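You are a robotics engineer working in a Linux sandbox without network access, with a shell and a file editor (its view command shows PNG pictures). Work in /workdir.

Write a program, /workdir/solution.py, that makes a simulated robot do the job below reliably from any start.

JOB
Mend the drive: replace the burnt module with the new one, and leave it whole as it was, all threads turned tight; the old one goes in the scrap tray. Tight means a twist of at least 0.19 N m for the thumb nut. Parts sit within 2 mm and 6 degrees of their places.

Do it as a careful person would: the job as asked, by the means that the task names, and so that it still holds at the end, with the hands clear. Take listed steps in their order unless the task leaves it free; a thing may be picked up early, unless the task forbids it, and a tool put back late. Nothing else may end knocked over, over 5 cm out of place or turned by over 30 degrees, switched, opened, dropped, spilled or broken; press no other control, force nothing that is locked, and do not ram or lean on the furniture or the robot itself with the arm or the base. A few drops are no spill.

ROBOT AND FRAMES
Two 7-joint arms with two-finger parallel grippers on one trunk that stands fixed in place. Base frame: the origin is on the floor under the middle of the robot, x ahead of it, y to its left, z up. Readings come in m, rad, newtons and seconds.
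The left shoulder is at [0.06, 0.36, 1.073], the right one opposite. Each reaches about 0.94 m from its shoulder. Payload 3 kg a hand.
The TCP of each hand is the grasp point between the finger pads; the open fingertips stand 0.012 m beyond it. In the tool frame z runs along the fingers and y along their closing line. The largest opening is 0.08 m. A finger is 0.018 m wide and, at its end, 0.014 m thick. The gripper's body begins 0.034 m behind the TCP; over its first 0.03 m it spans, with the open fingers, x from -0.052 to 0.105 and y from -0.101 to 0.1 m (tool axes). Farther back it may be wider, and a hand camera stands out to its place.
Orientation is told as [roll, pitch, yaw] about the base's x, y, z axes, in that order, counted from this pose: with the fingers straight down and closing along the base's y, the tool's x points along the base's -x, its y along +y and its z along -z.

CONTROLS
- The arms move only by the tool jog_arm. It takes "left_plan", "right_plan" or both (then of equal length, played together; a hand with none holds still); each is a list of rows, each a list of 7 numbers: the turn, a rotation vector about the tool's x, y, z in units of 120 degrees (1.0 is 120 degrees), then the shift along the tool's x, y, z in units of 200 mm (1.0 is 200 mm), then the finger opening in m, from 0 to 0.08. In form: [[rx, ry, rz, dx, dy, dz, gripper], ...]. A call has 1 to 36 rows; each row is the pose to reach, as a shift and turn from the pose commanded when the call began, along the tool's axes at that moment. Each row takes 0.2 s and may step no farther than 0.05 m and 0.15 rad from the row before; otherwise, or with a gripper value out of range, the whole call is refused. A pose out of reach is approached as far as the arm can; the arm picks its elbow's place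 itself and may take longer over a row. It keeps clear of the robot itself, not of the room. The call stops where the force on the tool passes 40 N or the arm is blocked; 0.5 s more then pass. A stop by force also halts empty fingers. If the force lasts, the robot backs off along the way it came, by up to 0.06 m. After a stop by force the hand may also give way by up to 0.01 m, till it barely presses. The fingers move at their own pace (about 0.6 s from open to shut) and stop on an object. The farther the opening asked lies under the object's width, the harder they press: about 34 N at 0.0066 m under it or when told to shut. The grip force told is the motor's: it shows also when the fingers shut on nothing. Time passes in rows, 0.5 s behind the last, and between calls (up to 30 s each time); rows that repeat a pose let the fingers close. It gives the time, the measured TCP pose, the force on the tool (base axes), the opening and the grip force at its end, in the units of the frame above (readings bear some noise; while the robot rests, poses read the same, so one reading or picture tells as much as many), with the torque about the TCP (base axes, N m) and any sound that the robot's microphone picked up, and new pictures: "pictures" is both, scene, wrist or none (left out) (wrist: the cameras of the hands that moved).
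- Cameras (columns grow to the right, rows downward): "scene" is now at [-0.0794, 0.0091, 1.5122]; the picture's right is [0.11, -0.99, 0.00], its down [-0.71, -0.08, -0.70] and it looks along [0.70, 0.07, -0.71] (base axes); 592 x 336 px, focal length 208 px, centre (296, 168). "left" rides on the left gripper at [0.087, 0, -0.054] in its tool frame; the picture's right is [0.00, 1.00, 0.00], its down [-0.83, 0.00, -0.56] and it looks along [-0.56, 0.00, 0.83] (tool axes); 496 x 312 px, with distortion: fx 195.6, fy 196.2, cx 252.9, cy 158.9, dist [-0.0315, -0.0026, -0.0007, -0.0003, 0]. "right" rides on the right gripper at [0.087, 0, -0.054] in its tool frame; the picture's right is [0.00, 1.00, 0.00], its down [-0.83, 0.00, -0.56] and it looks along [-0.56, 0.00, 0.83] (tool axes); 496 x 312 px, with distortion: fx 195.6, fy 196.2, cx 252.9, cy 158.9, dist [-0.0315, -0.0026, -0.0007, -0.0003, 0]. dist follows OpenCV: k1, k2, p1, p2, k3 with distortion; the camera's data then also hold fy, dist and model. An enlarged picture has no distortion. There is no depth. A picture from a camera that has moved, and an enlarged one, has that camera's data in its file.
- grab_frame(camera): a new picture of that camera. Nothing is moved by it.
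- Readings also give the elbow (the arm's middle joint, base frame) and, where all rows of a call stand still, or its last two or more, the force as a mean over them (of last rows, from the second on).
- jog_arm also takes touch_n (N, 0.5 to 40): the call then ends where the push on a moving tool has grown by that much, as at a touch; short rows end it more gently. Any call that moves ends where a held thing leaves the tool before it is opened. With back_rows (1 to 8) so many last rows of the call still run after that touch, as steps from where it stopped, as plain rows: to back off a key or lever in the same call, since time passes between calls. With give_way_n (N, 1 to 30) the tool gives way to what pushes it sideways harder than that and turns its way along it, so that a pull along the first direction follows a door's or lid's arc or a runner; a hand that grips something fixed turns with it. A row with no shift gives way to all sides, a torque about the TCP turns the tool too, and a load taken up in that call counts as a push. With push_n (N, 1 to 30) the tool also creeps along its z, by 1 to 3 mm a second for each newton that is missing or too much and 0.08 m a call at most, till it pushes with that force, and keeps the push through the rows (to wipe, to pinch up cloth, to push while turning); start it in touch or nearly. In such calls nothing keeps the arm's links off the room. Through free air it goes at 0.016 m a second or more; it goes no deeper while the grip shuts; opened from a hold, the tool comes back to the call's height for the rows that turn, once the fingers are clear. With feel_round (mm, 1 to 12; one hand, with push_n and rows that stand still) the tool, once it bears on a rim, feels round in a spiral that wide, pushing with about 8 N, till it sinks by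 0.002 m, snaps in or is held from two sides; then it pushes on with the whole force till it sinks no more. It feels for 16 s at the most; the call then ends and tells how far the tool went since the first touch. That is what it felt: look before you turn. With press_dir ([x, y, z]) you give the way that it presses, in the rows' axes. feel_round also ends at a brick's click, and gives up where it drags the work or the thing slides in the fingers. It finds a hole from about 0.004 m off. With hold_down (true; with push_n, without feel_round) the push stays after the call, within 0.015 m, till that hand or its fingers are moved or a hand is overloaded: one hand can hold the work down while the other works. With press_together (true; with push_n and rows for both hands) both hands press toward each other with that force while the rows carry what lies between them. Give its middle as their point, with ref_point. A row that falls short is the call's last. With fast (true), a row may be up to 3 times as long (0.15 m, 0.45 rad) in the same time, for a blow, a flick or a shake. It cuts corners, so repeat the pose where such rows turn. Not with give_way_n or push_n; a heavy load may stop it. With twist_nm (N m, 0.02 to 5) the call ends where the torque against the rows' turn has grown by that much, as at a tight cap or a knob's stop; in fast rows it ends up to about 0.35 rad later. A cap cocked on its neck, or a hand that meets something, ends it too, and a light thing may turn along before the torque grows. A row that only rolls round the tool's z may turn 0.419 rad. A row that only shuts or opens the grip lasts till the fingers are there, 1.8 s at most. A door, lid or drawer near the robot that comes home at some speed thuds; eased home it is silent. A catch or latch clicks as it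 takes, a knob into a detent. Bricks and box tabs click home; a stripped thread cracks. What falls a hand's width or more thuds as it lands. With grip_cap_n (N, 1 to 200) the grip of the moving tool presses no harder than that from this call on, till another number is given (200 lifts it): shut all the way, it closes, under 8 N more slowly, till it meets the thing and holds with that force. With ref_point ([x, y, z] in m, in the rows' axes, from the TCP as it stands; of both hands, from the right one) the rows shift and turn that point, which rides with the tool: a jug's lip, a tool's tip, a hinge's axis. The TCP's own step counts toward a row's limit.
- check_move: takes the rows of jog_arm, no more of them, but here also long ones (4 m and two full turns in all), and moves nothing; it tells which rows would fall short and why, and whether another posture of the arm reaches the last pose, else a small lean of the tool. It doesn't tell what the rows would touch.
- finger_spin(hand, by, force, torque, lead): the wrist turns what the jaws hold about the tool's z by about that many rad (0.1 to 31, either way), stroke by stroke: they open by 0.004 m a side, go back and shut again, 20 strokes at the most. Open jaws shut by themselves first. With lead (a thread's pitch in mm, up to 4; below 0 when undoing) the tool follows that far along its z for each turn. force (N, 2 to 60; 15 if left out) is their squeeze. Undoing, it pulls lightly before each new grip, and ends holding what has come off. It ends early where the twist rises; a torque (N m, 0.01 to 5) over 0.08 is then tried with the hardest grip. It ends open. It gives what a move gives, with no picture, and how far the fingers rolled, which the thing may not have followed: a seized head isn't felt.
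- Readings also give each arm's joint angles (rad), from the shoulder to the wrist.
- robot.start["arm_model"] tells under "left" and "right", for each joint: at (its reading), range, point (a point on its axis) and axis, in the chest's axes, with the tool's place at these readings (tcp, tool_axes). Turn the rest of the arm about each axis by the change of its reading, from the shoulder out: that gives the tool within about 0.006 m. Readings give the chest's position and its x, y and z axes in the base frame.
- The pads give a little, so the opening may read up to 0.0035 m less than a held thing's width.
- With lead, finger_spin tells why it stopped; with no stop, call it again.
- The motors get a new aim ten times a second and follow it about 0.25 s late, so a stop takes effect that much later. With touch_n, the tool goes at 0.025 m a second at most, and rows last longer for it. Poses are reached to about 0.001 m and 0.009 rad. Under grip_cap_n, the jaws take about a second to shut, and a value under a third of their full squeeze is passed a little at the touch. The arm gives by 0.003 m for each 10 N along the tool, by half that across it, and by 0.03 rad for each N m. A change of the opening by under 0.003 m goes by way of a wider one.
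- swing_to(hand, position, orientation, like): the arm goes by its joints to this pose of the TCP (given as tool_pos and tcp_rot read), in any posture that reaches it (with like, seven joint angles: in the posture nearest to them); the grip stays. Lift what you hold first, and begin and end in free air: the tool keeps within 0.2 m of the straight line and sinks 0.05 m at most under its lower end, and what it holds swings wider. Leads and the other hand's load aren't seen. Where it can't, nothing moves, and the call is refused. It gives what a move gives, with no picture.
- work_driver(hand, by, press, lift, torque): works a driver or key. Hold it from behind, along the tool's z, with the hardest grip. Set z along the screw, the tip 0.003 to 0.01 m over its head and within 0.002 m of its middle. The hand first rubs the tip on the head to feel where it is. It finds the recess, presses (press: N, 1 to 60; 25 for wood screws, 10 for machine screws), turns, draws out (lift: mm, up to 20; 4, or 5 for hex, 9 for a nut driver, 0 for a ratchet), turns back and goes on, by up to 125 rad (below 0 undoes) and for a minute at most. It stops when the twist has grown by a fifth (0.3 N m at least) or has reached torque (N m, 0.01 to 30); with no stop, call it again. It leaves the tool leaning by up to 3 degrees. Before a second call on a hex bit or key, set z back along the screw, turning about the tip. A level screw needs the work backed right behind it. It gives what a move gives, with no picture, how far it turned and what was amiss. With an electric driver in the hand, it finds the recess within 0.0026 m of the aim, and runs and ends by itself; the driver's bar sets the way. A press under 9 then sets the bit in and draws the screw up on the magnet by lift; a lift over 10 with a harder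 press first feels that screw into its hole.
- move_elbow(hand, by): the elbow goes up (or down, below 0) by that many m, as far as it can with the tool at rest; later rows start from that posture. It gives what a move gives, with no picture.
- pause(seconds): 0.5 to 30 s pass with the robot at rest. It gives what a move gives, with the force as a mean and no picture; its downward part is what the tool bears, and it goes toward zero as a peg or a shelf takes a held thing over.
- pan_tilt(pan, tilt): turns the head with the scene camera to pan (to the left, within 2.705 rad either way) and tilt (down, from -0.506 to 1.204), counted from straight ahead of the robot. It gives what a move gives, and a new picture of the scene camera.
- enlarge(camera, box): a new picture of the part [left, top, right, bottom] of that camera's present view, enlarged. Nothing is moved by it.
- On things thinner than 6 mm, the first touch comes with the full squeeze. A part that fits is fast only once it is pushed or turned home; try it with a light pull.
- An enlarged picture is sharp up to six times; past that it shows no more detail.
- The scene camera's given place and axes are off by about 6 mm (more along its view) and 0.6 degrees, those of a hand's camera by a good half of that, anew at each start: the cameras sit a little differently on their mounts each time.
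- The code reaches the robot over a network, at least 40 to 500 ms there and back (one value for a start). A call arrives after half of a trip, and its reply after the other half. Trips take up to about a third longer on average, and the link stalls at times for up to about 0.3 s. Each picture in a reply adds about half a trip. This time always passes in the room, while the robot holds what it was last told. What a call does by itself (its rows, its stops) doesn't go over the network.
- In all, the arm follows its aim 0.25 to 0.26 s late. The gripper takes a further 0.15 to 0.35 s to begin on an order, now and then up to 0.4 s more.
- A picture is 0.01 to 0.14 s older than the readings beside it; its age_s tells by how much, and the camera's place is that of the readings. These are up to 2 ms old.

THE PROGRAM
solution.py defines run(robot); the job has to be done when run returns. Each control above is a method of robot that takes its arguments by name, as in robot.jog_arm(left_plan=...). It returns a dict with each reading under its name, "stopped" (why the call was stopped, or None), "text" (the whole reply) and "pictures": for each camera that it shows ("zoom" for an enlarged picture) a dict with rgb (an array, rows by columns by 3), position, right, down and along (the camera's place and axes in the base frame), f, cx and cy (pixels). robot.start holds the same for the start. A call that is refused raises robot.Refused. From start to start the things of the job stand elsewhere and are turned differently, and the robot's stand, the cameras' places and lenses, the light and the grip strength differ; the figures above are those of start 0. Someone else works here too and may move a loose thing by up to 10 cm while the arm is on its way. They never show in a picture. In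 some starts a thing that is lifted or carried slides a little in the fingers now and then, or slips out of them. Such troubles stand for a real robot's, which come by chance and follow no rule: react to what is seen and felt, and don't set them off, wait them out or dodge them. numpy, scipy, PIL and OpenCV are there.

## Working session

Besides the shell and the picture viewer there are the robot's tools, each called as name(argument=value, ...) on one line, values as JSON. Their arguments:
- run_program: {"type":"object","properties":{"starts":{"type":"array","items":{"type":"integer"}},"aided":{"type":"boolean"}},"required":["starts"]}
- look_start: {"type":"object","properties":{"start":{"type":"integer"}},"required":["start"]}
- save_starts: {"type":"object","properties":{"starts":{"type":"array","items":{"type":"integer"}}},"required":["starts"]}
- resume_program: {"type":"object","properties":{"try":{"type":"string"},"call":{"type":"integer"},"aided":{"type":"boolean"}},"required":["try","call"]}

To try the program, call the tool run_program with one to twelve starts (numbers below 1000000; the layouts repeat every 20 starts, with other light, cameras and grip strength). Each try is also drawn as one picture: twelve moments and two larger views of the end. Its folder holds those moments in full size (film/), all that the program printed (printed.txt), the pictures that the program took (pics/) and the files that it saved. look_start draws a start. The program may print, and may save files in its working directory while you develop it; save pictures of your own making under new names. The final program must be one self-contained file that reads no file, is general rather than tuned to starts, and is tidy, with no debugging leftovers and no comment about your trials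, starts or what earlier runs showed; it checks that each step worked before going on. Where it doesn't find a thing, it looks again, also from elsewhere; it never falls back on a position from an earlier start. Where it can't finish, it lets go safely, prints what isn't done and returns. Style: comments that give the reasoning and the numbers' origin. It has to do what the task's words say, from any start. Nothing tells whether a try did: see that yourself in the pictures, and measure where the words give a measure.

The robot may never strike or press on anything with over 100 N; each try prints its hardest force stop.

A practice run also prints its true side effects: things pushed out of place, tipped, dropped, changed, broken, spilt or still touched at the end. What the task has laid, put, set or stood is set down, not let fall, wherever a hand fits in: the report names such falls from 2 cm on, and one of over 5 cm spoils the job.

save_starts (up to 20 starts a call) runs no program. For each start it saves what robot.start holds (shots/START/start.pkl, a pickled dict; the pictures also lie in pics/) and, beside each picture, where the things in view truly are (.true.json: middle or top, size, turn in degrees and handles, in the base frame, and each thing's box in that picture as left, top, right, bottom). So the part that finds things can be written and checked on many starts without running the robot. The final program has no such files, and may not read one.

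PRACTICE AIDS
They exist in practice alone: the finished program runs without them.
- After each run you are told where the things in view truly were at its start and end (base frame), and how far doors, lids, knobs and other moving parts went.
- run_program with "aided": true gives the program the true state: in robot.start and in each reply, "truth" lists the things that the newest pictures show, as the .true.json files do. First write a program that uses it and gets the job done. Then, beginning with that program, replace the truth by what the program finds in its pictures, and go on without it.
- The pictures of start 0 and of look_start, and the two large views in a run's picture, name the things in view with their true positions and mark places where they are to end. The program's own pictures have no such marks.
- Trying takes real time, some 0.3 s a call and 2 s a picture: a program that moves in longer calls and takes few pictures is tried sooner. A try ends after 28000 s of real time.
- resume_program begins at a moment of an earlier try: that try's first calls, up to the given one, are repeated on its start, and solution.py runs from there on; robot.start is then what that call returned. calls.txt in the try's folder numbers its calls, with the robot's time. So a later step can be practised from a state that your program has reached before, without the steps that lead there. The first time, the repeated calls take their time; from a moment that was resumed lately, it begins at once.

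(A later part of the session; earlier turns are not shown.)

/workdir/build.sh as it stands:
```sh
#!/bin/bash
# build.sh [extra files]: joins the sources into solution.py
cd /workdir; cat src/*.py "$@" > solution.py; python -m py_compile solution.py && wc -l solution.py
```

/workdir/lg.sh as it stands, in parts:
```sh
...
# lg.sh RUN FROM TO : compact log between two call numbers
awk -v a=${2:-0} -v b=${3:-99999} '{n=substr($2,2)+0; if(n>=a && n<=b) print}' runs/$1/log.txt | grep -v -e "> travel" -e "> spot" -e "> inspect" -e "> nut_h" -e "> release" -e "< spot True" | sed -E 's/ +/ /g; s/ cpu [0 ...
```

```bash
cd /workdir; ./build.sh; n=$(grep -n "INJECT drop new" runs/058_start11/log.txt | head -1 | cut -d: -f1); tail -n +$n runs/058_start11/log.txt | grep -v -e " match " -e "> travel" -e "> spot" -e "> inspect" -e "> release" -e "< spot True" -e "> seek" -e "> confirm" | sed -E 's/ +/ /g; s/ cpu [0-9.]+//; s/STOP stopped in row ([0-9]+) \(left hand\): the force on the tool chan.*/TOUCH\1/; s/\[ /[/g; s/ \]/]/g; s/^ //' | cut -c1-170 | sed -n 16,112p
```

```text
1967 solution.py
500.1 #216 INJECT drag new module (486.4 89.5 754.1 y-94.4 t179.7)
500.1 #216 > drag_out new module
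510.9 #217 ELBOW [0.204, 0.407, 0.319, 2.361, -0.326, 0.41, -2.672]
513.2 #218 jog n8 rz-0.68 d [4.8 5.4 20.3] g0.0 -> [488.7 83.2 783.4] j7 -2.07 gap 0.0 F [0.4, -0.5, 0.0] Tz -0.04 
514.0 #219 jog n1 rz-0.00 d [-0. 0.3 9.1] g0.0 -> [488.7 82. 775.6] j7 -2.06 gap 0.0 F [-0.1, -0.1, 0.6] Tz 0.02 
514.9 #220 jog n1 rz0.01 d [0.4 -0.8 1.3] g0.0 -> [488.8 83.7 773.5] j7 -2.07 gap 0.0 F [-0.8, 0.4, 0.3] Tz -0.02 
515.7 #221 jog n1 rz-0.01 d [-0.2 0.7 -0.8] g0.0 -> [489.3 83.2 775.1] j7 -2.06 gap 0.0 F [-0.5, -0.8, -0.2] Tz -0.01 
517.5 #222 jog n7 rz0.00 d [-0.6 0.1 13.] g0.0 {'touch_n': 3} -> [488.5 82.9 766.2] j7 -2.05 gap 0.0 F [-0.4, 1.2, 0.1] Tz 0.01 TOUCH6
518.3 #223 jog n1 rz-0.00 d [-0. 0. 2.] g0.0 -> [489.6 82.1 766.3] j7 -2.06 gap 0.0 F [-0.7, 0.3, 4.6] Tz 0.01 
520.1 #224 jog n6 rz0.00 d [-19.7 -3.4 0.] g0.0 {'touch_n': 12} -> [469.6 77.9 766.2] j7 -2.02 gap 0.0 F [0.5, -0.2, 3.3] Tz 0.02 
521.6 #225 jog n4 rz0.00 d [0. 0. -30.] g0.0 -> [469.2 80. 794.4] j7 -2.05 gap 0.0 F [1.1, 0.4, -0.3] Tz -0.04 
525.2 #226 jog n15 rz-1.64 d [-3.2 -36.5 -145.4] g0.0 -> [454.1 112.4 940.5] j7 -0.60 gap 0.0 F [0.1, 0.7, 0.3] Tz -0.01 
543.7 #229 jog n17 rz-1.85 d [-29.8 2. 135.5] g80.0 -> [468.5 85.4 804.5] j7 1.23 gap 79.7 F [-0.8, 0.1, 0.2] Tz 0.0 
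548.3 #231 jog n19 rz2.10 d [0.6 0. -0.9] g80.0 -> [467.7 85.6 804.9] j7 -0.60 gap 79.7 F [0.4, -0.7, 0.3] Tz 0.0 
553.3 #233 jog n21 rz2.10 d [-0.6 0.3 -0.] g80.0 -> [468.4 85. 805.1] j7 -2.43 gap 79.7 F [0.0, -0.3, -0.3] Tz -0.04 
553.3 #234 < confirm True (468.4 84.8 754.3 y-94.8 t179.7) ERR [0.4 -0.2 0.3] y0.2 tilt 180
553.3 #234 > loose_grip new module
553.3 #234 < loose (460.4 85.5 757.0 y-4.8 t150.0) lean 30 w 40.0 rest 1.00
553.3 #234 > take new module
565.6 #235 ELBOW [0.384, 0.365, 0.185, 2.409, -0.178, 0.38, -2.777]
571.6 #236 jog n26 rz-2.78 d [-6.1 1.4 11.1] g54.0 -> [461.4 85.7 794.] j7 -2.30 gap 53.7 F [0.6, -0.3, -0.2] Tz 0.0 
573.4 #237 jog n6 rz-0.51 d [5. -0.7 9.4] g54.0 -> [460.9 84.3 782.9] j7 -1.87 gap 53.7 F [0.3, -0.9, -1.0] Tz -0.02 
574.2 #238 jog n1 rz-0.00 d [5.3 1.1 7.9] g54.0 -> [459.8 86.2 773.6] j7 -1.86 gap 53.7 F [-0.9, 0.3, 0.1] Tz 0.04 
575.0 #239 jog n1 rz-0.00 d [-0.5 -0.7 0.5] g54.0 -> [460.6 86.1 773.7] j7 -1.79 gap 53.7 F [0.4, -0.6, 0.2] Tz 0.01 
575.9 #240 jog n1 rz-0.00 d [0.3 -0.7 0.2] g54.0 -> [460.4 85.2 773.7] j7 -1.72 gap 53.7 F [0.6, 0.0, -0.7] Tz -0.01 
577.5 #241 jog n5 rz0.01 d [8.4 0.3 14.4] g54.0 {'touch_n': 10} -> [461. 84.7 757.1] j7 -1.54 gap 53.7 F [-0.4, 0.4, 0.2] Tz -0.01 
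578.3 #242 jog n1 rz-0.00 d [0.6 0.7 -0.2] g54.0 -> [460.3 84.7 757.1] j7 -1.48 gap 53.7 F [0.0, 0.9, 0.4] Tz 0.03 
579.1 #243 jog n1 rz-0.00 d [-0. 0.8 0.1] g54.0 -> [460.5 86.5 757.] j7 -1.48 gap 53.7 F [0.5, 0.2, -0.3] Tz 0.01 
579.9 #244 jog n1 rz-0.00 d [-0. -1. 0.] g54.0 -> [460.9 85.6 757.] j7 -1.47 gap 53.7 F [0.3, -0.6, -0.5] Tz -0.01 
581.7 #245 jog n1 rz0.00 d [0. 0. 0.] g0.0 -> [461. 85.9 756.8] j7 -1.47 gap 39.3 F [0.5, 0.1, -0.2] Tz 0.02 
581.7 #245 > lift
583.1 #246 jog n4 rz-0.00 d [-8.4 -0. -14.8] g0.0 {'touch_n': 8} -> [460.7 86.1 772.7] j7 -1.47 gap 39.3 F [0.1, 0.3, -0.3] Tz 0.0 
583.1 #247 < held True new module tool off grip [-18.8 0.1 28.7] [1.000e-01 1.557e+02 0.000e+00] ERR [-0.9 -0.3 -2.4] y0.6 tilt 180
583.1 #247 > park
589.1 #248 jog n20 rz1.65 d [-232.7 223.9 120.9] g0.0 -> [738.3 288.2 784.3] j7 -1.26 gap 39.3 F [0.8, 0.3, -0.8] Tz 0.02 
589.1 #249 < held True new module tool off grip [-18.7 0.1 28.7] [1.000e-01 1.557e+02 1.000e-01] ERR [0.1 2.5 0.6] y77.1 tilt 102
589.1 #249 > set_down
592.1 #250 jog n12 rz0.00 d [-16.8 0.8 16.9] g0.0 {'touch_n': 5} -> [743.6 289.5 775.6] j7 -1.24 gap 39.3 F [-0.4, 0.4, -0.6] Tz 0.0 STOP stopped in row 10 (left hand): t
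592.1 #250 !! TROUBLE something is in the way under the new module
592.1 #250 PRINT Trying again, as something is in the way under the new module.
592.1 #250 > recover
592.1 #250 > park
594.2 #251 jog n5 rz0.01 d [-2.8 -33.3 -14.4] g0.0 -> [708.4 278.1 783.] j7 -1.22 gap 39.3 F [0.4, -0.6, 0.0] Tz 0.0 
594.2 #252 < held True new module tool off grip [-18.4 -0.1 27.9] [1.00e-01 1.65e+02 1.00e-01] ERR [0.1 0.2 0.3] y0.2 tilt 102
594.2 #252 > set_down
596.3 #253 jog n5 rz-0.00 d [-2.1 0.6 5.] g0.0 -> [709.2 280.7 789.7] j7 -1.17 gap 39.3 F [-0.3, 0.1, -1.5] Tz 0.0 STOP stopped in row 5 (left hand): the arm was blocked;
596.3 #253 !! TROUBLE the arm was stopped: stopped in row 5 (left hand): the arm was blocked; the commanded pose is now the measured one
596.3 #253 PRINT Trying again, as the arm was stopped: stopped in row 5 (left hand): the arm was blocked; the commanded pose is now the measured one.
596.3 #253 > recover
596.3 #253 > park
599.2 #254 jog n9 rz0.42 d [-14.9 24.3 -8.8] g0.0 -> [732. 263.2 781.8] j7 -1.28 gap 39.3 F [0.1, -0.5, -0.1] Tz 0.02 
599.2 #255 < held True new module tool off grip [-17.1 0.1 27.2] [0. 163.8 0.] ERR [0.5 -0.2 1.8] y7.2 tilt 92
599.2 #255 > set_down
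601.7 #256 jog n12 rz-0.00 d [-19.8 0.2 13.1] g0.0 {'touch_n': 5} -> [733.5 263.4 773.8] j7 -1.28 gap 39.3 F [-0.2, 0.6, -0.7] Tz 0.01 TOUCH7
601.7 #256 !! TROUBLE something is in the way under the new module
601.7 #256 PRINT Trying again, as something is in the way under the new module.
601.7 #256 > recover
601.7 #256 > park
604.0 #257 jog n6 rz0.00 d [22.6 -52.5 22.6] g0.0 -> [722.3 323.9 780.3] j7 -1.28 gap 39.3 F [0.3, -0.2, -0.4] Tz 0.02 
604.0 #258 < held True new module tool off grip [-14.8 -0.2 25.9] [-1.000e-01 1.664e+02 -1.000e-01] ERR [-0.5 -0.8 3.9] y-6.2 tilt 93
604.0 #258 > set_down
607.1 #259 jog n12 rz-0.00 d [-18.9 -0.2 13.6] g0.0 {'touch_n': 5} -> [722.8 324.1 765.3] j7 -1.29 gap 39.3 F [0.0, -0.5, 1.2] Tz -0.01 TOUCH11
607.1 #259 !! TROUBLE something is in the way under the new module
607.1 #259 PRINT Trying again, as something is in the way under the new module.
607.1 #259 > recover
607.1 #259 > park
610.0 #260 jog n9 rz-0.45 d [-3.8 -5.8 -29.4] g0.0 -> [699.2 312.4 779.2] j7 -1.16 gap 39.3 F [0.6, -0.4, -1.4] Tz -0.01 
610.0 #261 < held True new module tool off grip [-13.8 -0.5 25.3] [-1.000e-01 1.673e+02 -1.000e-01] ERR [0.2 -1.1 5.2] y-4.6 tilt 96
610.0 #261 > set_down
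613.0 #262 jog n12 rz-0.01 d [-19.3 0. 12.8] g0.0 {'touch_n': 5} -> [698.5 310.8 765.] j7 -1.12 gap 39.3 F [0.9, -0.9, 0.4] Tz 0.03 TOUCH10
613.0 #262 !! TROUBLE something is in the way under the new module
613.0 #262 PRINT Trying again, as something is in the way under the new module.
613.0 #262 > recover
613.0 #262 > park
619.0 #263 jog n16 rz0.90 d [-18.1 -3.3 -48.5] g0.0 -> [692.5 261.9 777.8] j7 -0.63 gap 39.3 F [0.0, -0.3, -0.2] Tz -0.04 
619.0 #264 < held True new module tool off grip [-13.4 -0.6 24.7] [-1.00e-01 1.69e+02 -0.00e+00] ERR [-1.4 -0.5 5.4] y-1.8 tilt 95
619.0 #264 > set_down
620.6 #265 jog n3 rz-0.00 d [-3. 0.6 1.7] g0.0 -> [690.7 260.6 774.5] j7 -0.66 gap 39.3 F [-0.2, -0.1, -0.6] Tz 0.01 
622.9 #266 jog n10 rz0.00 d [-13.5 -0.7 12.2] g0.0 {'touch_n': 5} -> [692.4 261. 765.6] j7 -0.67 gap 39.3 F [0.3, 0.0, -0.5] Tz -0.03 TOUCH8
622.9 #266 !! TROUBLE something is in the way under the new module
622.9 #266 PRINT Trying again, as something is in the way under the new module.
622.9 #266 > recover
622.9 #266 > park
624.9 #267 jog n5 rz0.00 d [-3.8 -28.6 -25.5] g0.0 -> [672. 291.1 777.8] j7 -0.69 gap 39.3 F [0.3, 0.2, -0.4] Tz 0.02 
624.9 #268 < held True new module tool off grip [-13.5 -0.6 24.4] [-1.000e-01 1.704e+02 0.000e+00] ERR [-1.6 -0.9 4.8] y-0.7 tilt 98
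624.9 #268 > set_down
627.8 #269 jog n11 rz-0.00 d [-16.6 0.1 13.6] g0.0 {'touch_n': 5} -> [671.5 290.8 765.3] j7 -0.90 gap 39.3 F [-0.7, 0.7, -0.2] Tz -0.01 TOUCH9
627.8 #269 !! TROUBLE something is in the way under the new module
627.8 #269 PRINT Stopped, as something is in the way under the new module. Not done: fit the new module; fit the heat sink; fit the fan; fit the finger guard; screw the f
627.8 #269 > recover
627.8 #269 > park
632.1 #270 jog n16 rz-0.94 d [54.3 -76.6 49.7] g0.0 -> [749.9 361.5 778.4] j7 -0.72 gap 39.3 F [-0.4, -0.5, -0.3] Tz 0.02 
632.1 #271 < held True new module tool off grip [-16.8 0.1 26.8] [-0. 168.6 0.] ERR [0.4 -1.2 0.9] y0.4 tilt 97
632.1 #271 > set_down
635.3 #272 jog n10 rz0.00 d [-15.5 -0.4 11.1] g0.0 {'touch_n': 5} -> [749.3 361.9 764.9] j7 -0.71 gap 39.3 F [0.3, 0.1, -0.3] Tz -0.02 TOUCH10
636.5 #273 jog n1 rz0.00 d [0. 0. 0.] g50.3 -> [749.3 361.9 764.9] j7 -0.71 gap 50.4 F [-0.2, -0.5, 0.0] Tz -0.02 
638.0 #274 jog n4 rz-0.00 d [24.9 0.2 -16.7] g50.3 -> [748.6 361.5 793.1] j7 -0.72 gap 50.4 F [1.0, 0.5, 0.3] Tz 0.04 
```

View /workdir/runs/058_start11/film.png

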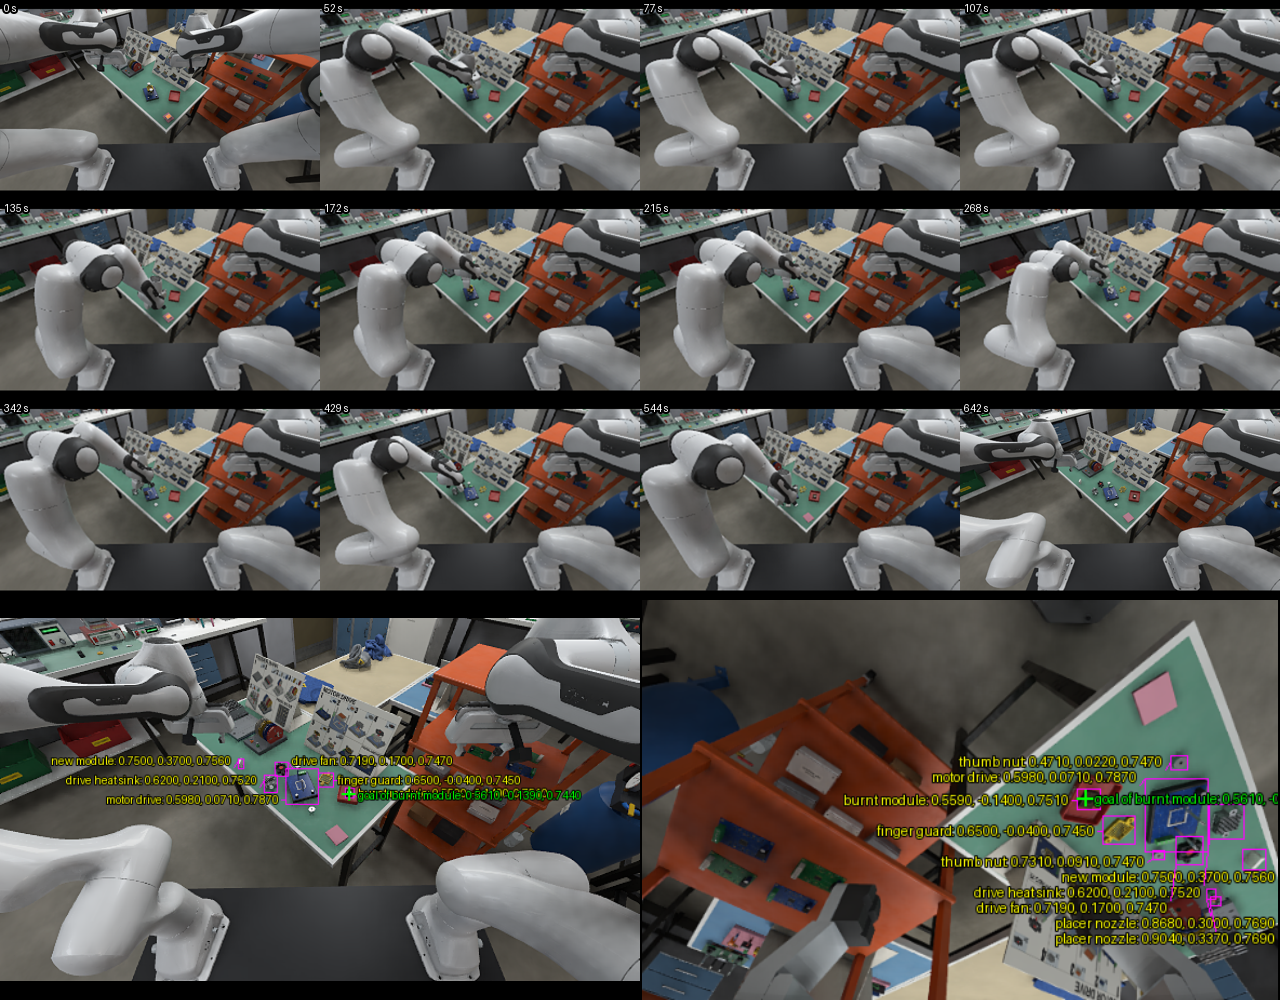

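```bash
cd /workdir; ls; wc -l solution.py src/*.py; cat build.sh; ls runs | tail -8
```

```text
__pycache__
build.sh
dev
ed.py
lg.sh
mont.py
old
pics
runs
shots
solution.py
src
start0
tab.py
tw.sh
v
  1967 solution.py
    87 src/a_geom.py
   220 src/b_shapes.py
   235 src/c_eye.py
   134 src/d_hand.py
   190 src/e_bench.py
   368 src/f_look.py
   733 src/g_job.py
  3934 total
#!/bin/bash
# build.sh [extra files]: joins the sources into solution.py
cd /workdir; cat src/*.py "$@" > solution.py; python -m py_compile solution.py && wc -l solution.py
058_start11
058_start15
058_start18
058_start19
058_start3
058_start4
058_start6
058_start8
```

```bash
cd /workdir; grep -n "def attempt" -A45 solution.py; grep -n "def set_down" -A75 solution.py
```

```text
1911:    def attempt(self, action, *arguments, tries=8):
1912-        for left in reversed(range(tries)):
1913-            try:
1914-                if left < tries - 1:
1915-                    self.recover()
1916-                return action(*arguments)
1917-            except (Trouble, self.robot.Refused) as trouble:
1918-                if not left:
1919-                    raise Trouble(trouble) from trouble
1920-                print(f"Trying again, as {trouble}.")
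1921-
1922-    def finish(self):
1923-        """Check the whole once more. A finger may hide a nut, so there are looks from other sides."""
1924-        self.check_seated(self.layers[-1])
1925-        nuts = self.nuts
1926-        for wrist in (0, 1.5, -1.5):
1927-            self.hover(self.drive, bearing(self.drive.middle) + WRIST_MIDDLE + wrist)
1928-            view = self.look_at(self.drive)
1929-            if self.find_drive(view):
1930-                heights = [self.nut_height(nut, view) for nut in nuts]
1931-                nuts = [nut for nut, height in zip(nuts, heights) if height is None or height > 1.5 * MM]
1932-            if not nuts:
1933-                return
1934-        raise Trouble(f"the {nuts[0].name} isn't seen down on the guard")
1935-
1936-    def withdraw(self):
1937-        self.travel(tool(within_reach([*(self.hand.pose[:2, 3] + SHOULDER) / 2 + (0.15, 0), BENCH + 0.3]), 0), WIDE)
1938-
1939-    def steps(self):
1940-        return [("find the things", self.get_bearings),
1941-                *((f"take the {nut.name} off", self.unscrew, nut) for nut in self.nuts),
1942-                *((f"lift the {part.name} off", self.set_aside, part) for part in reversed(self.layers)),
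1943-                ("scrap the burnt module", self.scrap, self.burnt),
1944-                *((f"fit the {part.name}", self.fit, part) for part in (self.new, *self.layers)),
1945-                *((f"screw the {nut.name} on", self.screw_on, nut) for nut in self.nuts),
1946-                *((f"tighten the {nut.name}", self.tighten, nut) for nut in reversed(self.nuts)),
1947-                ("slide the drive back", self.slide_back),
1948-                ("check the drive", self.finish)]
1949-
1950-
1951-def run(robot):
1952-    job = Job(robot)
1953-    steps = job.steps()
1954-    try:
1955-        while steps:
1956-            job.attempt(*steps[0][1:])
1537:    def set_down(self, place, carrier=None):
1538-        """Lower the load until it stands on the place, and let go. The hand keeps its heading."""
1539-        place = standing(place[:3, 3], yaw_of(self.hand.pose) - yaw_of(self.over(frame())))
1540-        thing, target = self.held, self.over(place)
1541-        distance, angle = apart(self.hand.pose, raised(target, SPARE))
1542-        if distance > 0.015 or angle > 3 * DEG:
1543-            self.travel(raised(target, SPARE))
1544-        if self.touch(raised(target, -4 * MM), 5) > 8 * MM:
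1545-            raise Trouble(f"something is in the way under the {thing.name}")
1546-        settled = place @ thing.rest(inv(thing.local))[2]
1547-        thing.put(frame((self.hand.pose - target)[:3, 3] * (1, 1, 0)) @ settled, self.hand)
1548-        self.release(carrier)
1549-        if tilt_of(settled) > DEG or apart(settled, self.hand.pose @ inv(target) @ place)[1] > 3 * DEG:
1550-            thing.lose()
1551-
1552-    def parking_place(self, goal):
1553-        """A place for the load on free mat nearby, with room for the hand and away from the edge."""
1554-        thing, bench, over = self.held, self.bench, self.over(frame())
1555-        relief, cloud = bench.relief(self.bodies(), 6 * MM), hand_cloud(min(WIDE, thing.width + 0.02))
1556-        room = bench.distance(bench.mat & (relief < BENCH + MM))
1557-        radius = max(thing.size[0] / 2, 0.034)  # the open fingers need that much round a small part
1558-        left, _, settled = thing.rest(inv(thing.local))
1559-        poses, is_plain = [over], tilt_of(over) > 155 * DEG and left < 1
1560-        if abs(settled[2, 2]) < 0.5:  # it will lie on its side, and the grip that rights it leans out over its top
1561-            poses.append(tool(UP * 0.02, np.arctan2(-settled[1, 2], -settled[0, 2]), 30 * DEG))
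1562-        elif settled[2, 2] > 0 and goal is not None:  # the grip that suits the goal shall be handy here as well
1563-            poses.append(settled @ self.best_grip(thing, goal))
1564-        wanted = radius + (0.015 if is_plain else 0.1)  # and a hand that leans, now or to right it, much more
1565-        cost = (length(bench.places - self.hand.pose[:3, 3] * (1, 1, 0) - UP * BENCH)
1566-                + 6 * np.maximum(0, wanted - room) + 2 * np.maximum(0, 0.1 - bench.distance(bench.top))
1567-                + 30 * np.maximum(0, length(bench.places[..., :2] - SHOULDER) - REACH + 0.02))
1568-        cost = np.where(room > radius, cost + 0.5 * bench.shunned, np.inf)[::5, ::5]
1569-        nearest = [k for k in np.argsort(cost, axis=None)[:120] if np.isfinite(cost.flat[k])]
1570-        if not nearest:
1571-            raise Trouble(f"there is no room to set the {thing.name} down")
1572-        yaw = yaw_of(self.hand.pose) - yaw_of(over)
1573-        options = [(cost.flat[k], standing(bench.places[::5, ::5].reshape(-1, 3)[k], yaw + swing))
1574-                   for k in nearest for swing in np.arange(8) * np.pi / 4]
1575-        return min(options, key=lambda option: option[0] + sum(self.awkwardness(option[1] @ pose, cloud, relief)
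1576-                                                               for pose in poses))[1]
1577-
1578-    def park(self, goal=None):
1579-        place = self.parking_place(goal)
1580-        try:
1581-            self.travel(raised(self.over(place), SPARE + 0.004))
1582-            self.inspect_load()
1583-            self.set_down(place)
1584-        except Trouble:
1585-            self.bench.shunned |= length(self.bench.places - place[:3, 3]) < 0.03
1586-            raise
1587-
1588-    # ------------------------------------------------------------ the parts' ways
1589-
1590-    def set_aside(self, thing):
1591-        self.pick(thing)
1592-        self.park()
1593-
1594-    def scrap(self, thing):
1595-        """Lay the burnt module flat in the middle of the tray."""
1596-        self.pick(thing)
1597-        for _ in range(3):
1598-            cloud, relief = hand_cloud(thing.width + 0.012), self.bench.relief(self.bodies(), 2 * MM)
1599-            over = self.over(frame())
1600-            places = sorted((standing(UP * 4 * MM, yaw) for yaw in np.arange(24) * 15 * DEG),
1601-                            key=lambda place: self.awkwardness(self.tray.pose @ place @ over, cloud, relief))
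1602-            place = next((place for place in places if self.is_free(self.tray.pose @ place @ over, self.hand.gap)), None)
1603-            if thing.rest(inv(thing.local))[0] > 0.5:
1604-                raise Trouble(f"the {thing.name} can't be laid flat from this grip")
1605-            expected = self.tray.pose
1606-            if place is not None:
1607-                self.travel(raised(expected @ place @ over, 0.04))
1608-            if place is None or not self.spot(self.tray):
1609-                self.seek(self.tray)
1610-            elif apart(expected, self.tray.pose)[0] < 0.015:
1611-                break
1612-        else:
```

```bash
cd /workdir; cat src/g_job.py | sed -n 1,420p
```

```text
# ---------------------------------------------------------------- the job

STROKE = 2 * WRIST_PLAY + 0.012  # three quarters of a turn, so that the pads meet flats again
PITCH = 1 * MM  # of the studs' thread
THREAD = 6.0  # turns from where a nut takes to where it meets the guard, 6 mm lower
NUT_OPEN = 0.035
NUT_HOLD = 0.0205  # a light hold for running the nut, which lets it find its own axis
TIGHT = 0.42  # N m: 0.19 is asked; rubbing and the readings' noise may make up another 0.2
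BEAR_DOWN = 4.5 * MM  # some 10 N on the nut; under its own 13 N alone the drive would turn along


class Job(Scene):
    """The steps of the job. Each can be begun anew after a Trouble, from whatever state that left."""

    def __init__(self, robot):
        super().__init__(robot)
        self.dragged = np.zeros(3)  # how far the drive was slid
        self.tried = []  # tool poses of the grips tried on fallen parts
        self.turns = dict.fromkeys(self.nuts, 0.0)  # how far each nut has been screwed on again

    # ------------------------------------------------------------ first look

    def find_bench(self):
        """Find the mat with the head's camera. Returns its near part's middle and the heading across it."""
        picture = self.robot.start["pictures"]["scene"]
        for pan in (0.2, -0.3, 0.7, None):
            if self.bench.see_mat([View(picture, frame())]):
                near = self.bench.places[self.bench.mat & (length(self.bench.places[..., :2] - SHOULDER) < REACH)]
                if len(near):
                    sides = np.diff(self.bench.corners[:3], axis=0)
                    across = sides[np.argmin(length(sides))]
                    return near.mean(0), wrap(np.arctan2(across[1], across[0]), np.pi)
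            if pan is not None:
                picture = self.robot.pan_tilt(pan=pan, tilt=0.8)["pictures"]["scene"]
        raise Trouble("the bench isn't found")

    def survey(self):
        """Look over the bench from high up until the drive, the tray and the new module are found."""
        middle, yaw = self.find_bench()
        wanted, views = (*self.supports, self.new), []
        for thing in wanted:
            thing.put(None)
        for ahead, aside, swing in ((-0.09, 0.14, 0), (-0.09, -0.12, 0), (-0.02, 0, 0.8), (-0.02, 0, -0.8), (0, -0.2, 0)):
            place = carry(standing(middle, yaw), (ahead, aside, 0.31))  # the leaflets are 0.27 m high
            self.go(raised(self.hand.pose, max(0, place[2] - self.hand.pose[2, 3])),
                    tool(within_reach(place), yaw + swing), opening=WIDE)
            if not views:
                view = self.look()
                green = view.coloured("green") > 0
                if green.mean() > 0.05:
                    self.balance = MAT_RGB / np.median(view.rgb[green] * 255, 0)
            views.append(self.look())
            if len(views) < 2 or not self.bench.see_mat(views):
                continue
            for thing in wanted:
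                fit = max((fit for view in views for fit in self.search(view, thing)), key=evidence, default=NO_FIT)
                if fit.share >= GLIMPSED:
                    thing.put(self.turned_as_before(thing, fit.pose))
            if all(thing.local is not None for thing in wanted if thing is not self.plate):
                return views
        raise Trouble("not found: " + ", ".join(thing.name for thing in wanted if thing.local is None))

    def calibrate(self, wide):
        """Fit the camera's mount and the drive's pose together, in pictures from all round the drive.

        Turning the hand tells the mount's shift from the drive's; moving it does so for their headings.
        """
        views = []
        for wrist, aside, height in ((0.4, 0.03, 0.16), (-1.3, -0.03, 0.14), (-3.0, 0.02, 0.15)):
            heading = standing(self.drive.pose[:3, 3], bearing(self.drive.middle) + wrist)
            self.travel(tool(within_reach(carry(heading, (0, aside, height))), yaw_of(heading)))
            views.append(self.look_at(self.drive, 0.02))
        parts = [(member.shape, frame() if member is self.drive else member.local) for member in self.group(self.drive)]
        fits = [self.match([view], self.drive, [self.drive.pose], grid(*[spread(0.016, 0.002)] * 3), 2 * MM,
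                           np.array([0.01, 0.01, 0.03, 3 * MM, 3 * MM, 3 * MM])) for view in views]
        if min(fit.share for fit in fits) < SEEN:
            raise Trouble("the drive isn't where it was seen")
        # Each picture alone puts the drive a little elsewhere: by the mount's shift, turned with the hand.
        rows = np.vstack([np.hstack([np.eye(3)[:, :2], -view.pose[:3, :3]]) for view in views])
        seen = np.concatenate([fit.pose[:3, 3] - self.drive.pose[:3, 3] for fit in fits])
        solved = np.linalg.lstsq(rows, seen, rcond=None)[0]
        pose = standing(self.drive.pose[:3, 3] + (*solved[:2], 0), yaw_of(fits[0].pose))
        for group in (views, views + wide):
            mount = self.mount @ frame(solved[2:]) if group is views else views[0].mount
            for view in group:
                view.mount, view.others = mount, []
            pose = refine(group, parts, pose, LEVEL, slack=2 * MM, mount_freedom=MOUNT).pose
        if any(refine([view], parts, pose, 0 * LEVEL).share < 0.85 * fit.share for view, fit in zip(views, fits)):
            raise Trouble("the pictures of the drive don't agree")
        self.mount = views[0].mount
        self.drive.put(pose)
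        return views

    def get_bearings(self):
        Hand(self.robot, "right").move(tool((0.35, -0.40, 1.15), 0))  # out of the left arm's way
        wide = self.survey()
        close = self.calibrate(wide)
        for thing in (self.tray, self.plate, self.new):
            for view in wide:
                self.notice(thing, view)
        self.bench.see_mat(wide + close)
        self.bench.see_strangers(wide + close, self.bodies())

    # ------------------------------------------------------------ taking and setting down

    def find_drive(self, view=None):
        """Measure the drive from where the hand is. False if it had to be searched for."""
        if self.spot(self.drive, view):
            return True
        self.seek(self.drive)
        return False

    def locate(self, thing, goal):
        """Measure a part from right above it, or search for it."""
        for _ in range(3):
            if thing.lost:
                break
            self.hover(thing, yaw_of(thing.pose @ self.best_grip(thing, goal)))
            view = self.look_at(thing.carrier or thing)
            if thing.carrier is not self.drive or self.find_drive(view):
                expected = thing.pose
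                if not self.spot(thing, view):
                    break
                if apart(expected, thing.pose)[0] < 5 * MM:  # else the picture may have cut it off
                    return
        self.seek(thing)

    def is_on_drive(self, thing):
        return np.all(np.abs(carry(inv(self.drive.pose), thing.middle)[:2]) < self.drive.size[:2] / 2 + 0.01)

    def is_on_stud(self, nut):
        x, y, z = carry(inv(self.drive.pose @ nut.seat), nut.pose[:3, 3])
        return np.hypot(x, y) < 2.5 * MM and -2 * MM < z < 9 * MM and tilt_of(nut.pose) < 10 * DEG

    def way_out(self, thing, pose):
        """For a module between the studs, the level direction out to the side of the tool pose; else zero."""
        x, y, z = carry(inv(self.drive.pose), thing.middle)
        if thing not in (self.burnt, self.new) or abs(x) > 0.012 or abs(y) > 0.025 or z > 0.045:
            return np.zeros(3)
        return self.drive.pose[:3, 1] * np.sign(carry(inv(self.drive.pose) @ pose, (0, 0, -0.05))[1])

    def best_grip(self, thing, goal):
        """The handiest grip for where the part stands, unless it is held, and for its goal in the drive, if any.

        In the drive every grip has room, but less than a cell of the chart, so the drive is left out there.
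        """
        cloud, costs = hand_cloud(thing.width + 0.01), np.zeros(len(thing.grips))
        for pose, in_drive in ((None if thing is self.held else thing.pose, thing.carrier is self.drive), (goal, True)):
            if pose is not None:
                relief = self.bench.relief(self.bodies(but=[thing, self.drive] if in_drive else [thing]), 0)
                costs += [self.awkwardness(pose @ grip, cloud, relief) for grip in thing.grips]
        return thing.grips[np.argmin(costs)]

    def times_tried(self, pose):
        return sum(np.all(np.array(apart(pose, other)) < (0.01, 20 * DEG)) for other in self.tried)

    def loose_grip(self, thing):
        """A free grip and its width, or None, on a part that lies anyhow: a new one that is firm and rights the part."""
        options, relief = [], self.bench.relief([], 0)
        for grip, width, area in thing.loose_grips():
            pose, cloud = thing.pose @ grip, hand_cloud(width + 0.012)
            if self.bench.headroom(relief, carry(pose, cloud)) > 1.5 * MM and stretch_of(pose) < STRETCHED + 0.01:
                lever = length((carry(pose, (0, 0, 0.006)) - thing.middle)[:2])
                cost = (thing.rest(grip)[0] + 20 * MM ** 2 / area + 10 * lever + 0.1 * (np.pi - tilt_of(pose))
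                        + self.awkwardness(pose, cloud, relief) + 0.6 * self.times_tried(pose))
                options.append((cost, grip, width))
        for margin in (2.5 * MM, MM, 0):
            for _, grip, width in sorted(options, key=lambda option: option[0]):
                if self.is_free(thing.pose @ grip, width + 0.012, margin):
                    self.tried.append(thing.pose @ grip)
                    return grip, width
        return None

    def ways_into_open(self, thing):
        """Level shifts that take a part past its neighbours, with the one that gains most room first.

        An open finger needs 2 cm beside the part, and the hand's body 10 cm from a leaflet.
        """
        bench, foot = self.bench, thing.shape.lowest(thing.pose)
        relief = bench.relief(self.bodies(but=[thing]), 0)
        room = bench.distance(bench.top & (relief < foot + 3 * MM))
        ways = np.array([carry(turn(UP * k * 10 * DEG), grid(np.arange(17) * 5 * MM, [0], [0])) for k in range(36)])
        rooms, ends = bench.at(room, ways[:, :, None] + carry(thing.pose, thing.filling(4 * MM))), ways + thing.middle
        overlaps = np.mean(rooms == 0, -1)  # it may lean on a neighbour now, but shall not go farther into one
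        is_open = np.minimum.accumulate(overlaps <= np.minimum.accumulate(overlaps, 1) + 0.02, 1) & (length(ways) > 0.012)
        gain = (np.minimum(rooms.min(-1), 0.025) - 0.1 * overlaps - 0.1 * length(ways)
                + 0.2 * np.minimum(bench.at(bench.distance(bench.strangers == 0), ends), 0.1)
                - 0.5 * np.maximum(0, length(ends[..., :2] - SHOULDER) - REACH)
                - np.maximum(0, foot - bench.at(relief, ends)))
        return ways[is_open][np.argsort(-gain[is_open])]

    def plan_drag(self, thing):
        """A tool pose with a fingertip on the part's middle, and a way into the open along which the hand is free."""
        cloud, relief = hand_cloud(0), self.bench.relief(self.bodies(but=[thing]), 2 * MM)
        plumb = thing.middle + np.outer(spread(0.045, MM), UP)
        top = plumb[thing.shape.hides(thing.pose, plumb, thing.middle + 10 * UP, 0)][-1]
        # It is one tip that bears, on its lowest edge if it leans; a nut would catch in the seam between the two.
        poses = [tool(top, yaw * DEG, lean * DEG) @ frame((-0.009 * np.sign(lean), 0.007, -0.012))
                 for yaw in range(0, 360, 20) for lean in (-50, -35, -20, 0, 20)]
        poses = sorted((pose for pose in poses if stretch_of(pose) < STRETCHED), key=lambda pose: (
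            self.awkwardness(pose, cloud, relief) + 0.3 * (np.pi - tilt_of(pose)) + 0.6 * self.times_tried(pose)))
        for way in self.ways_into_open(thing)[:60]:
            for pose in poses[:20]:
                path = np.outer(np.linspace(0, 1, 17), way)[:, None] + underside(pose, cloud)
                if self.bench.headroom(relief, path.reshape(-1, 3)) > 0:
                    self.tried.append(pose)
                    return pose, way
        raise Trouble(f"there is no room for the fingers round the {thing.name}")

    def drag_out(self, thing):
        """Press the shut fingers on a part and draw it into the open; they hold on it better than the mat does."""
        pose, way = self.plan_drag(thing)
        above = raised(pose, thing.shape.highest(thing.pose) + 0.008 - carry(pose, hand_cloud(0))[:, 2].min())
        self.travel(raised(above, 0.01), 0.0)
        thing.lose()
        self.settle(above)
        self.touch(raised(pose, -4 * MM), 3)
        self.go(raised(self.hand.pose, -2 * MM))  # the arm gives, so that makes some 5 N
        start = self.hand.pose
        self.touch(frame(way) @ start, 12, step=4 * MM)
        thing.put(frame((self.hand.pose - start)[:3, 3] * (1, 1, 0)) @ thing.pose)
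        thing.lose()
        self.go(raised(self.hand.pose, 0.03), step=0.01)

    def shut_on(self, thing, grip, width):
        self.hand.grip(0.0)
        if abs(self.hand.gap + 0.001 - width) > 0.003:  # the pads give about 1 mm
            raise Trouble(f"the fingers didn't close on the {thing.name}")
        self.grasped = self.hand.gap
        thing.put(self.hand.pose @ inv(grip), self.hand)

    def take(self, thing, grip, width):
        """Shut the fingers on a part with the tool at grip, and lift it clear."""
        target = thing.pose @ grip
        above = thing.shape.highest(thing.pose) + 0.019 - target[2, 3]  # the fingertips 5 mm over its top
        out = self.way_out(thing, target)  # the fingers pass the studs by 2 mm only, so they come from the side
        self.travel(frame(0.03 * out) @ raised(target, above + 0.01), width + (0.010 if out.any() else 0.014))
        thing.lose()  # should it not end in the fingers, they may have pushed it
        self.settle(frame(0.004 * out) @ raised(target, above))
        if self.touch(target, 10, step=4 * MM) > 3 * MM:
            raise Trouble(f"the fingers met something on the way to the {thing.name}")
        if apart(self.hand.pose, target)[0] > 0.7 * MM:
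            self.settle(target)
        if thing in self.nuts and tilt_of(target) > 175 * DEG and abs(thing.pose[2, 2]) > 0.98:
            self.find_flats(WRIST_MIDDLE)
        self.shut_on(thing, grip, width)
        self.lift()
        self.inspect_load()

    def pick(self, thing, goal=None):
        """Take a part from wherever it is, with a grip that also suits the goal pose.

        One that has fallen or lies far out is first stood up on the mat nearby, in up to three moves.
        Scrap is taken as it lies. Where the fingers have no room, the part is first drawn into the open.
        """
        for _ in range(5):
            self.locate(thing, goal)
            if thing in self.nuts and self.is_on_stud(thing):  # the thread may have taken it, so it has to be turned
                thing.put(thing.pose, self.drive)
                self.turns[thing] = 0.0
                raise Trouble(f"the {thing.name} has dropped onto its stud")
            grip = self.best_grip(thing, goal)
            is_handy = tilt_of(thing.pose) < 4 * DEG and stretch_of(thing.pose @ grip) < STRETCHED
            if thing.carrier is self.drive or (is_handy and self.is_free(thing.pose @ grip, thing.width + 0.01)):
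                return self.take(thing, grip, thing.width)
            loose = self.loose_grip(thing)
            if loose is None:
                self.drag_out(thing)
                continue
            self.take(thing, *loose)
            if thing.is_scrap:
                return None
            self.park(goal)
            thing.lose()  # so that it is seen from all sides again
        raise Trouble(f"the {thing.name} can't be stood up")

    def lift(self):
        """Straight up, just clear of the ground or else off the studs; a module leaves between them."""
        thing, start = self.held, self.hand.pose
        out, on_drive, height = self.way_out(thing, start), self.is_on_drive(thing), SPARE + 0.003
        if on_drive and thing not in (self.burnt, self.new):
            height += BENCH + STUD_TOP * MM - thing.shape.lowest(thing.pose)
        # The drive would come along at some 12 N. A stop or two may be only rubbing on the studs.
        if all(self.touch(raised(start, height), 8, step=5 * MM) < -3 * MM for _ in range(3)):
            self.touch(start, 3)
            self.release(self.drive if on_drive else None)
            raise Trouble(f"the {thing.name} doesn't come free")
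        if out.any():
            self.go(frame(0.01 * out) @ raised(start, height), frame(0.06 * out) @ raised(start, height), step=0.015)

    def release(self, carrier=None):
        thing, start = self.held, self.hand.pose
        thing.put(thing.pose, carrier)
        out = self.way_out(thing, start)
        self.hand.grip(min(WIDE, self.hand.gap + 0.011))
        self.go(frame(0.004 * out) @ raised(start, 0.012), frame(0.012 * out) @ raised(start, 0.03), step=0.01)

    def over(self, place):
        """The tool pose in which the load touches the place, a frame on its support."""
        grip = inv(self.held.local)
        return place @ self.held.rest(grip)[1] @ grip

    def set_down(self, place, carrier=None):
        """Lower the load until it stands on the place, and let go. The hand keeps its heading."""
        place = standing(place[:3, 3], yaw_of(self.hand.pose) - yaw_of(self.over(frame())))
        thing, target = self.held, self.over(place)
        distance, angle = apart(self.hand.pose, raised(target, SPARE))
        if distance > 0.015 or angle > 3 * DEG:
            self.travel(raised(target, SPARE))
        if self.touch(raised(target, -4 * MM), 5) > 8 * MM:
            raise Trouble(f"something is in the way under the {thing.name}")
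        settled = place @ thing.rest(inv(thing.local))[2]
        thing.put(frame((self.hand.pose - target)[:3, 3] * (1, 1, 0)) @ settled, self.hand)
        self.release(carrier)
        if tilt_of(settled) > DEG or apart(settled, self.hand.pose @ inv(target) @ place)[1] > 3 * DEG:
            thing.lose()

    def parking_place(self, goal):
        """A place for the load on free mat nearby, with room for the hand and away from the edge."""
        thing, bench, over = self.held, self.bench, self.over(frame())
        relief, cloud = bench.relief(self.bodies(), 6 * MM), hand_cloud(min(WIDE, thing.width + 0.02))
        room = bench.distance(bench.mat & (relief < BENCH + MM))
        radius = max(thing.size[0] / 2, 0.034)  # the open fingers need that much round a small part
        left, _, settled = thing.rest(inv(thing.local))
        poses, is_plain = [over], tilt_of(over) > 155 * DEG and left < 1
        if abs(settled[2, 2]) < 0.5:  # it will lie on its side, and the grip that rights it leans out over its top
            poses.append(tool(UP * 0.02, np.arctan2(-settled[1, 2], -settled[0, 2]), 30 * DEG))
        elif settled[2, 2] > 0 and goal is not None:  # the grip that suits the goal shall be handy here as well
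            poses.append(settled @ self.best_grip(thing, goal))
        wanted = radius + (0.015 if is_plain else 0.1)  # and a hand that leans, now or to right it, much more
        cost = (length(bench.places - self.hand.pose[:3, 3] * (1, 1, 0) - UP * BENCH)
                + 6 * np.maximum(0, wanted - room) + 2 * np.maximum(0, 0.1 - bench.distance(bench.top))
                + 30 * np.maximum(0, length(bench.places[..., :2] - SHOULDER) - REACH + 0.02))
        cost = np.where(room > radius, cost + 0.5 * bench.shunned, np.inf)[::5, ::5]
        nearest = [k for k in np.argsort(cost, axis=None)[:120] if np.isfinite(cost.flat[k])]
        if not nearest:
            raise Trouble(f"there is no room to set the {thing.name} down")
        yaw = yaw_of(self.hand.pose) - yaw_of(over)
        options = [(cost.flat[k], standing(bench.places[::5, ::5].reshape(-1, 3)[k], yaw + swing))
                   for k in nearest for swing in np.arange(8) * np.pi / 4]
        return min(options, key=lambda option: option[0] + sum(self.awkwardness(option[1] @ pose, cloud, relief)
                                                               for pose in poses))[1]

    def park(self, goal=None):
        place = self.parking_place(goal)
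        try:
            self.travel(raised(self.over(place), SPARE + 0.004))
            self.inspect_load()
            self.set_down(place)
        except Trouble:
            self.bench.shunned |= length(self.bench.places - place[:3, 3]) < 0.03
            raise

    # ------------------------------------------------------------ the parts' ways

    def set_aside(self, thing):
        self.pick(thing)
        self.park()

    def scrap(self, thing):
        """Lay the burnt module flat in the middle of the tray."""
        self.pick(thing)
        for _ in range(3):
            cloud, relief = hand_cloud(thing.width + 0.012), self.bench.relief(self.bodies(), 2 * MM)
            over = self.over(frame())
            places = sorted((standing(UP * 4 * MM, yaw) for yaw in np.arange(24) * 15 * DEG),
                            key=lambda place: self.awkwardness(self.tray.pose @ place @ over, cloud, relief))
            place = next((place for place in places if self.is_free(self.tray.pose @ place @ over, self.hand.gap)), None)
            if thing.rest(inv(thing.local))[0] > 0.5:
                raise Trouble(f"the {thing.name} can't be laid flat from this grip")
            expected = self.tray.pose
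            if place is not None:
                self.travel(raised(expected @ place @ over, 0.04))
            if place is None or not self.spot(self.tray):
                self.seek(self.tray)
            elif apart(expected, self.tray.pose)[0] < 0.015:
                break
        else:
            raise Trouble("the hand doesn't get into the tray")
        self.inspect_load()
        self.set_down(self.tray.pose @ place, self.tray)
        self.locate(thing, None)
        if not self.is_in_tray(thing):
            raise Trouble(f"the {thing.name} isn't in the tray")

    def is_in_tray(self, thing):
        x, y, z = carry(inv(self.tray.pose), thing.middle)
        return abs(x) < 0.04 and abs(y) < 0.03 and z < 0.022

    def line_up(self, aim):
        """Bring the load to the tool pose aim(), as measured anew from there in pictures of load and drive."""
        for _ in range(4):
            before = aim()
            if not self.inspect_load():
                raise Trouble(f"the {self.held.name} isn't seen in the fingers")
            if not self.find_drive():
                raise Trouble("the drive was moved")
            self.settle(aim())
            if apart(before, aim())[0] < 2 * MM:
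                return

    def fit(self, thing):
        """Lower a layer over the studs, or the new module into its socket."""
        is_module = thing is self.new
        self.pick(thing, self.drive.pose @ thing.seat)
        cloud, relief = hand_cloud(self.hand.gap), self.bench.relief(self.bodies(but=[self.drive]), 0)
        seat = min((thing.seat @ turn(UP * flip) for flip in (0, np.pi)),
                   key=lambda s: self.awkwardness(self.drive.pose @ s @ inv(thing.local), cloud, relief)
                   + 0.2 * apart(s, thing.seat)[1] / np.pi)  # the same way round as it was, if the arm can

        def seated():
            return self.drive.pose @ seat @ inv(thing.local)

        mouth = 4 * MM if is_module else STUD_TOP * MM - seat[2, 3]  # where it first meets socket or studs
        if is_module:
            self.travel(backed(seated(), 0.06, mouth + SPARE))
            self.inspect_load()
            self.check_hold()
            self.go(backed(seated(), 0.008, mouth + 0.009), step=0.015)
        else:
```

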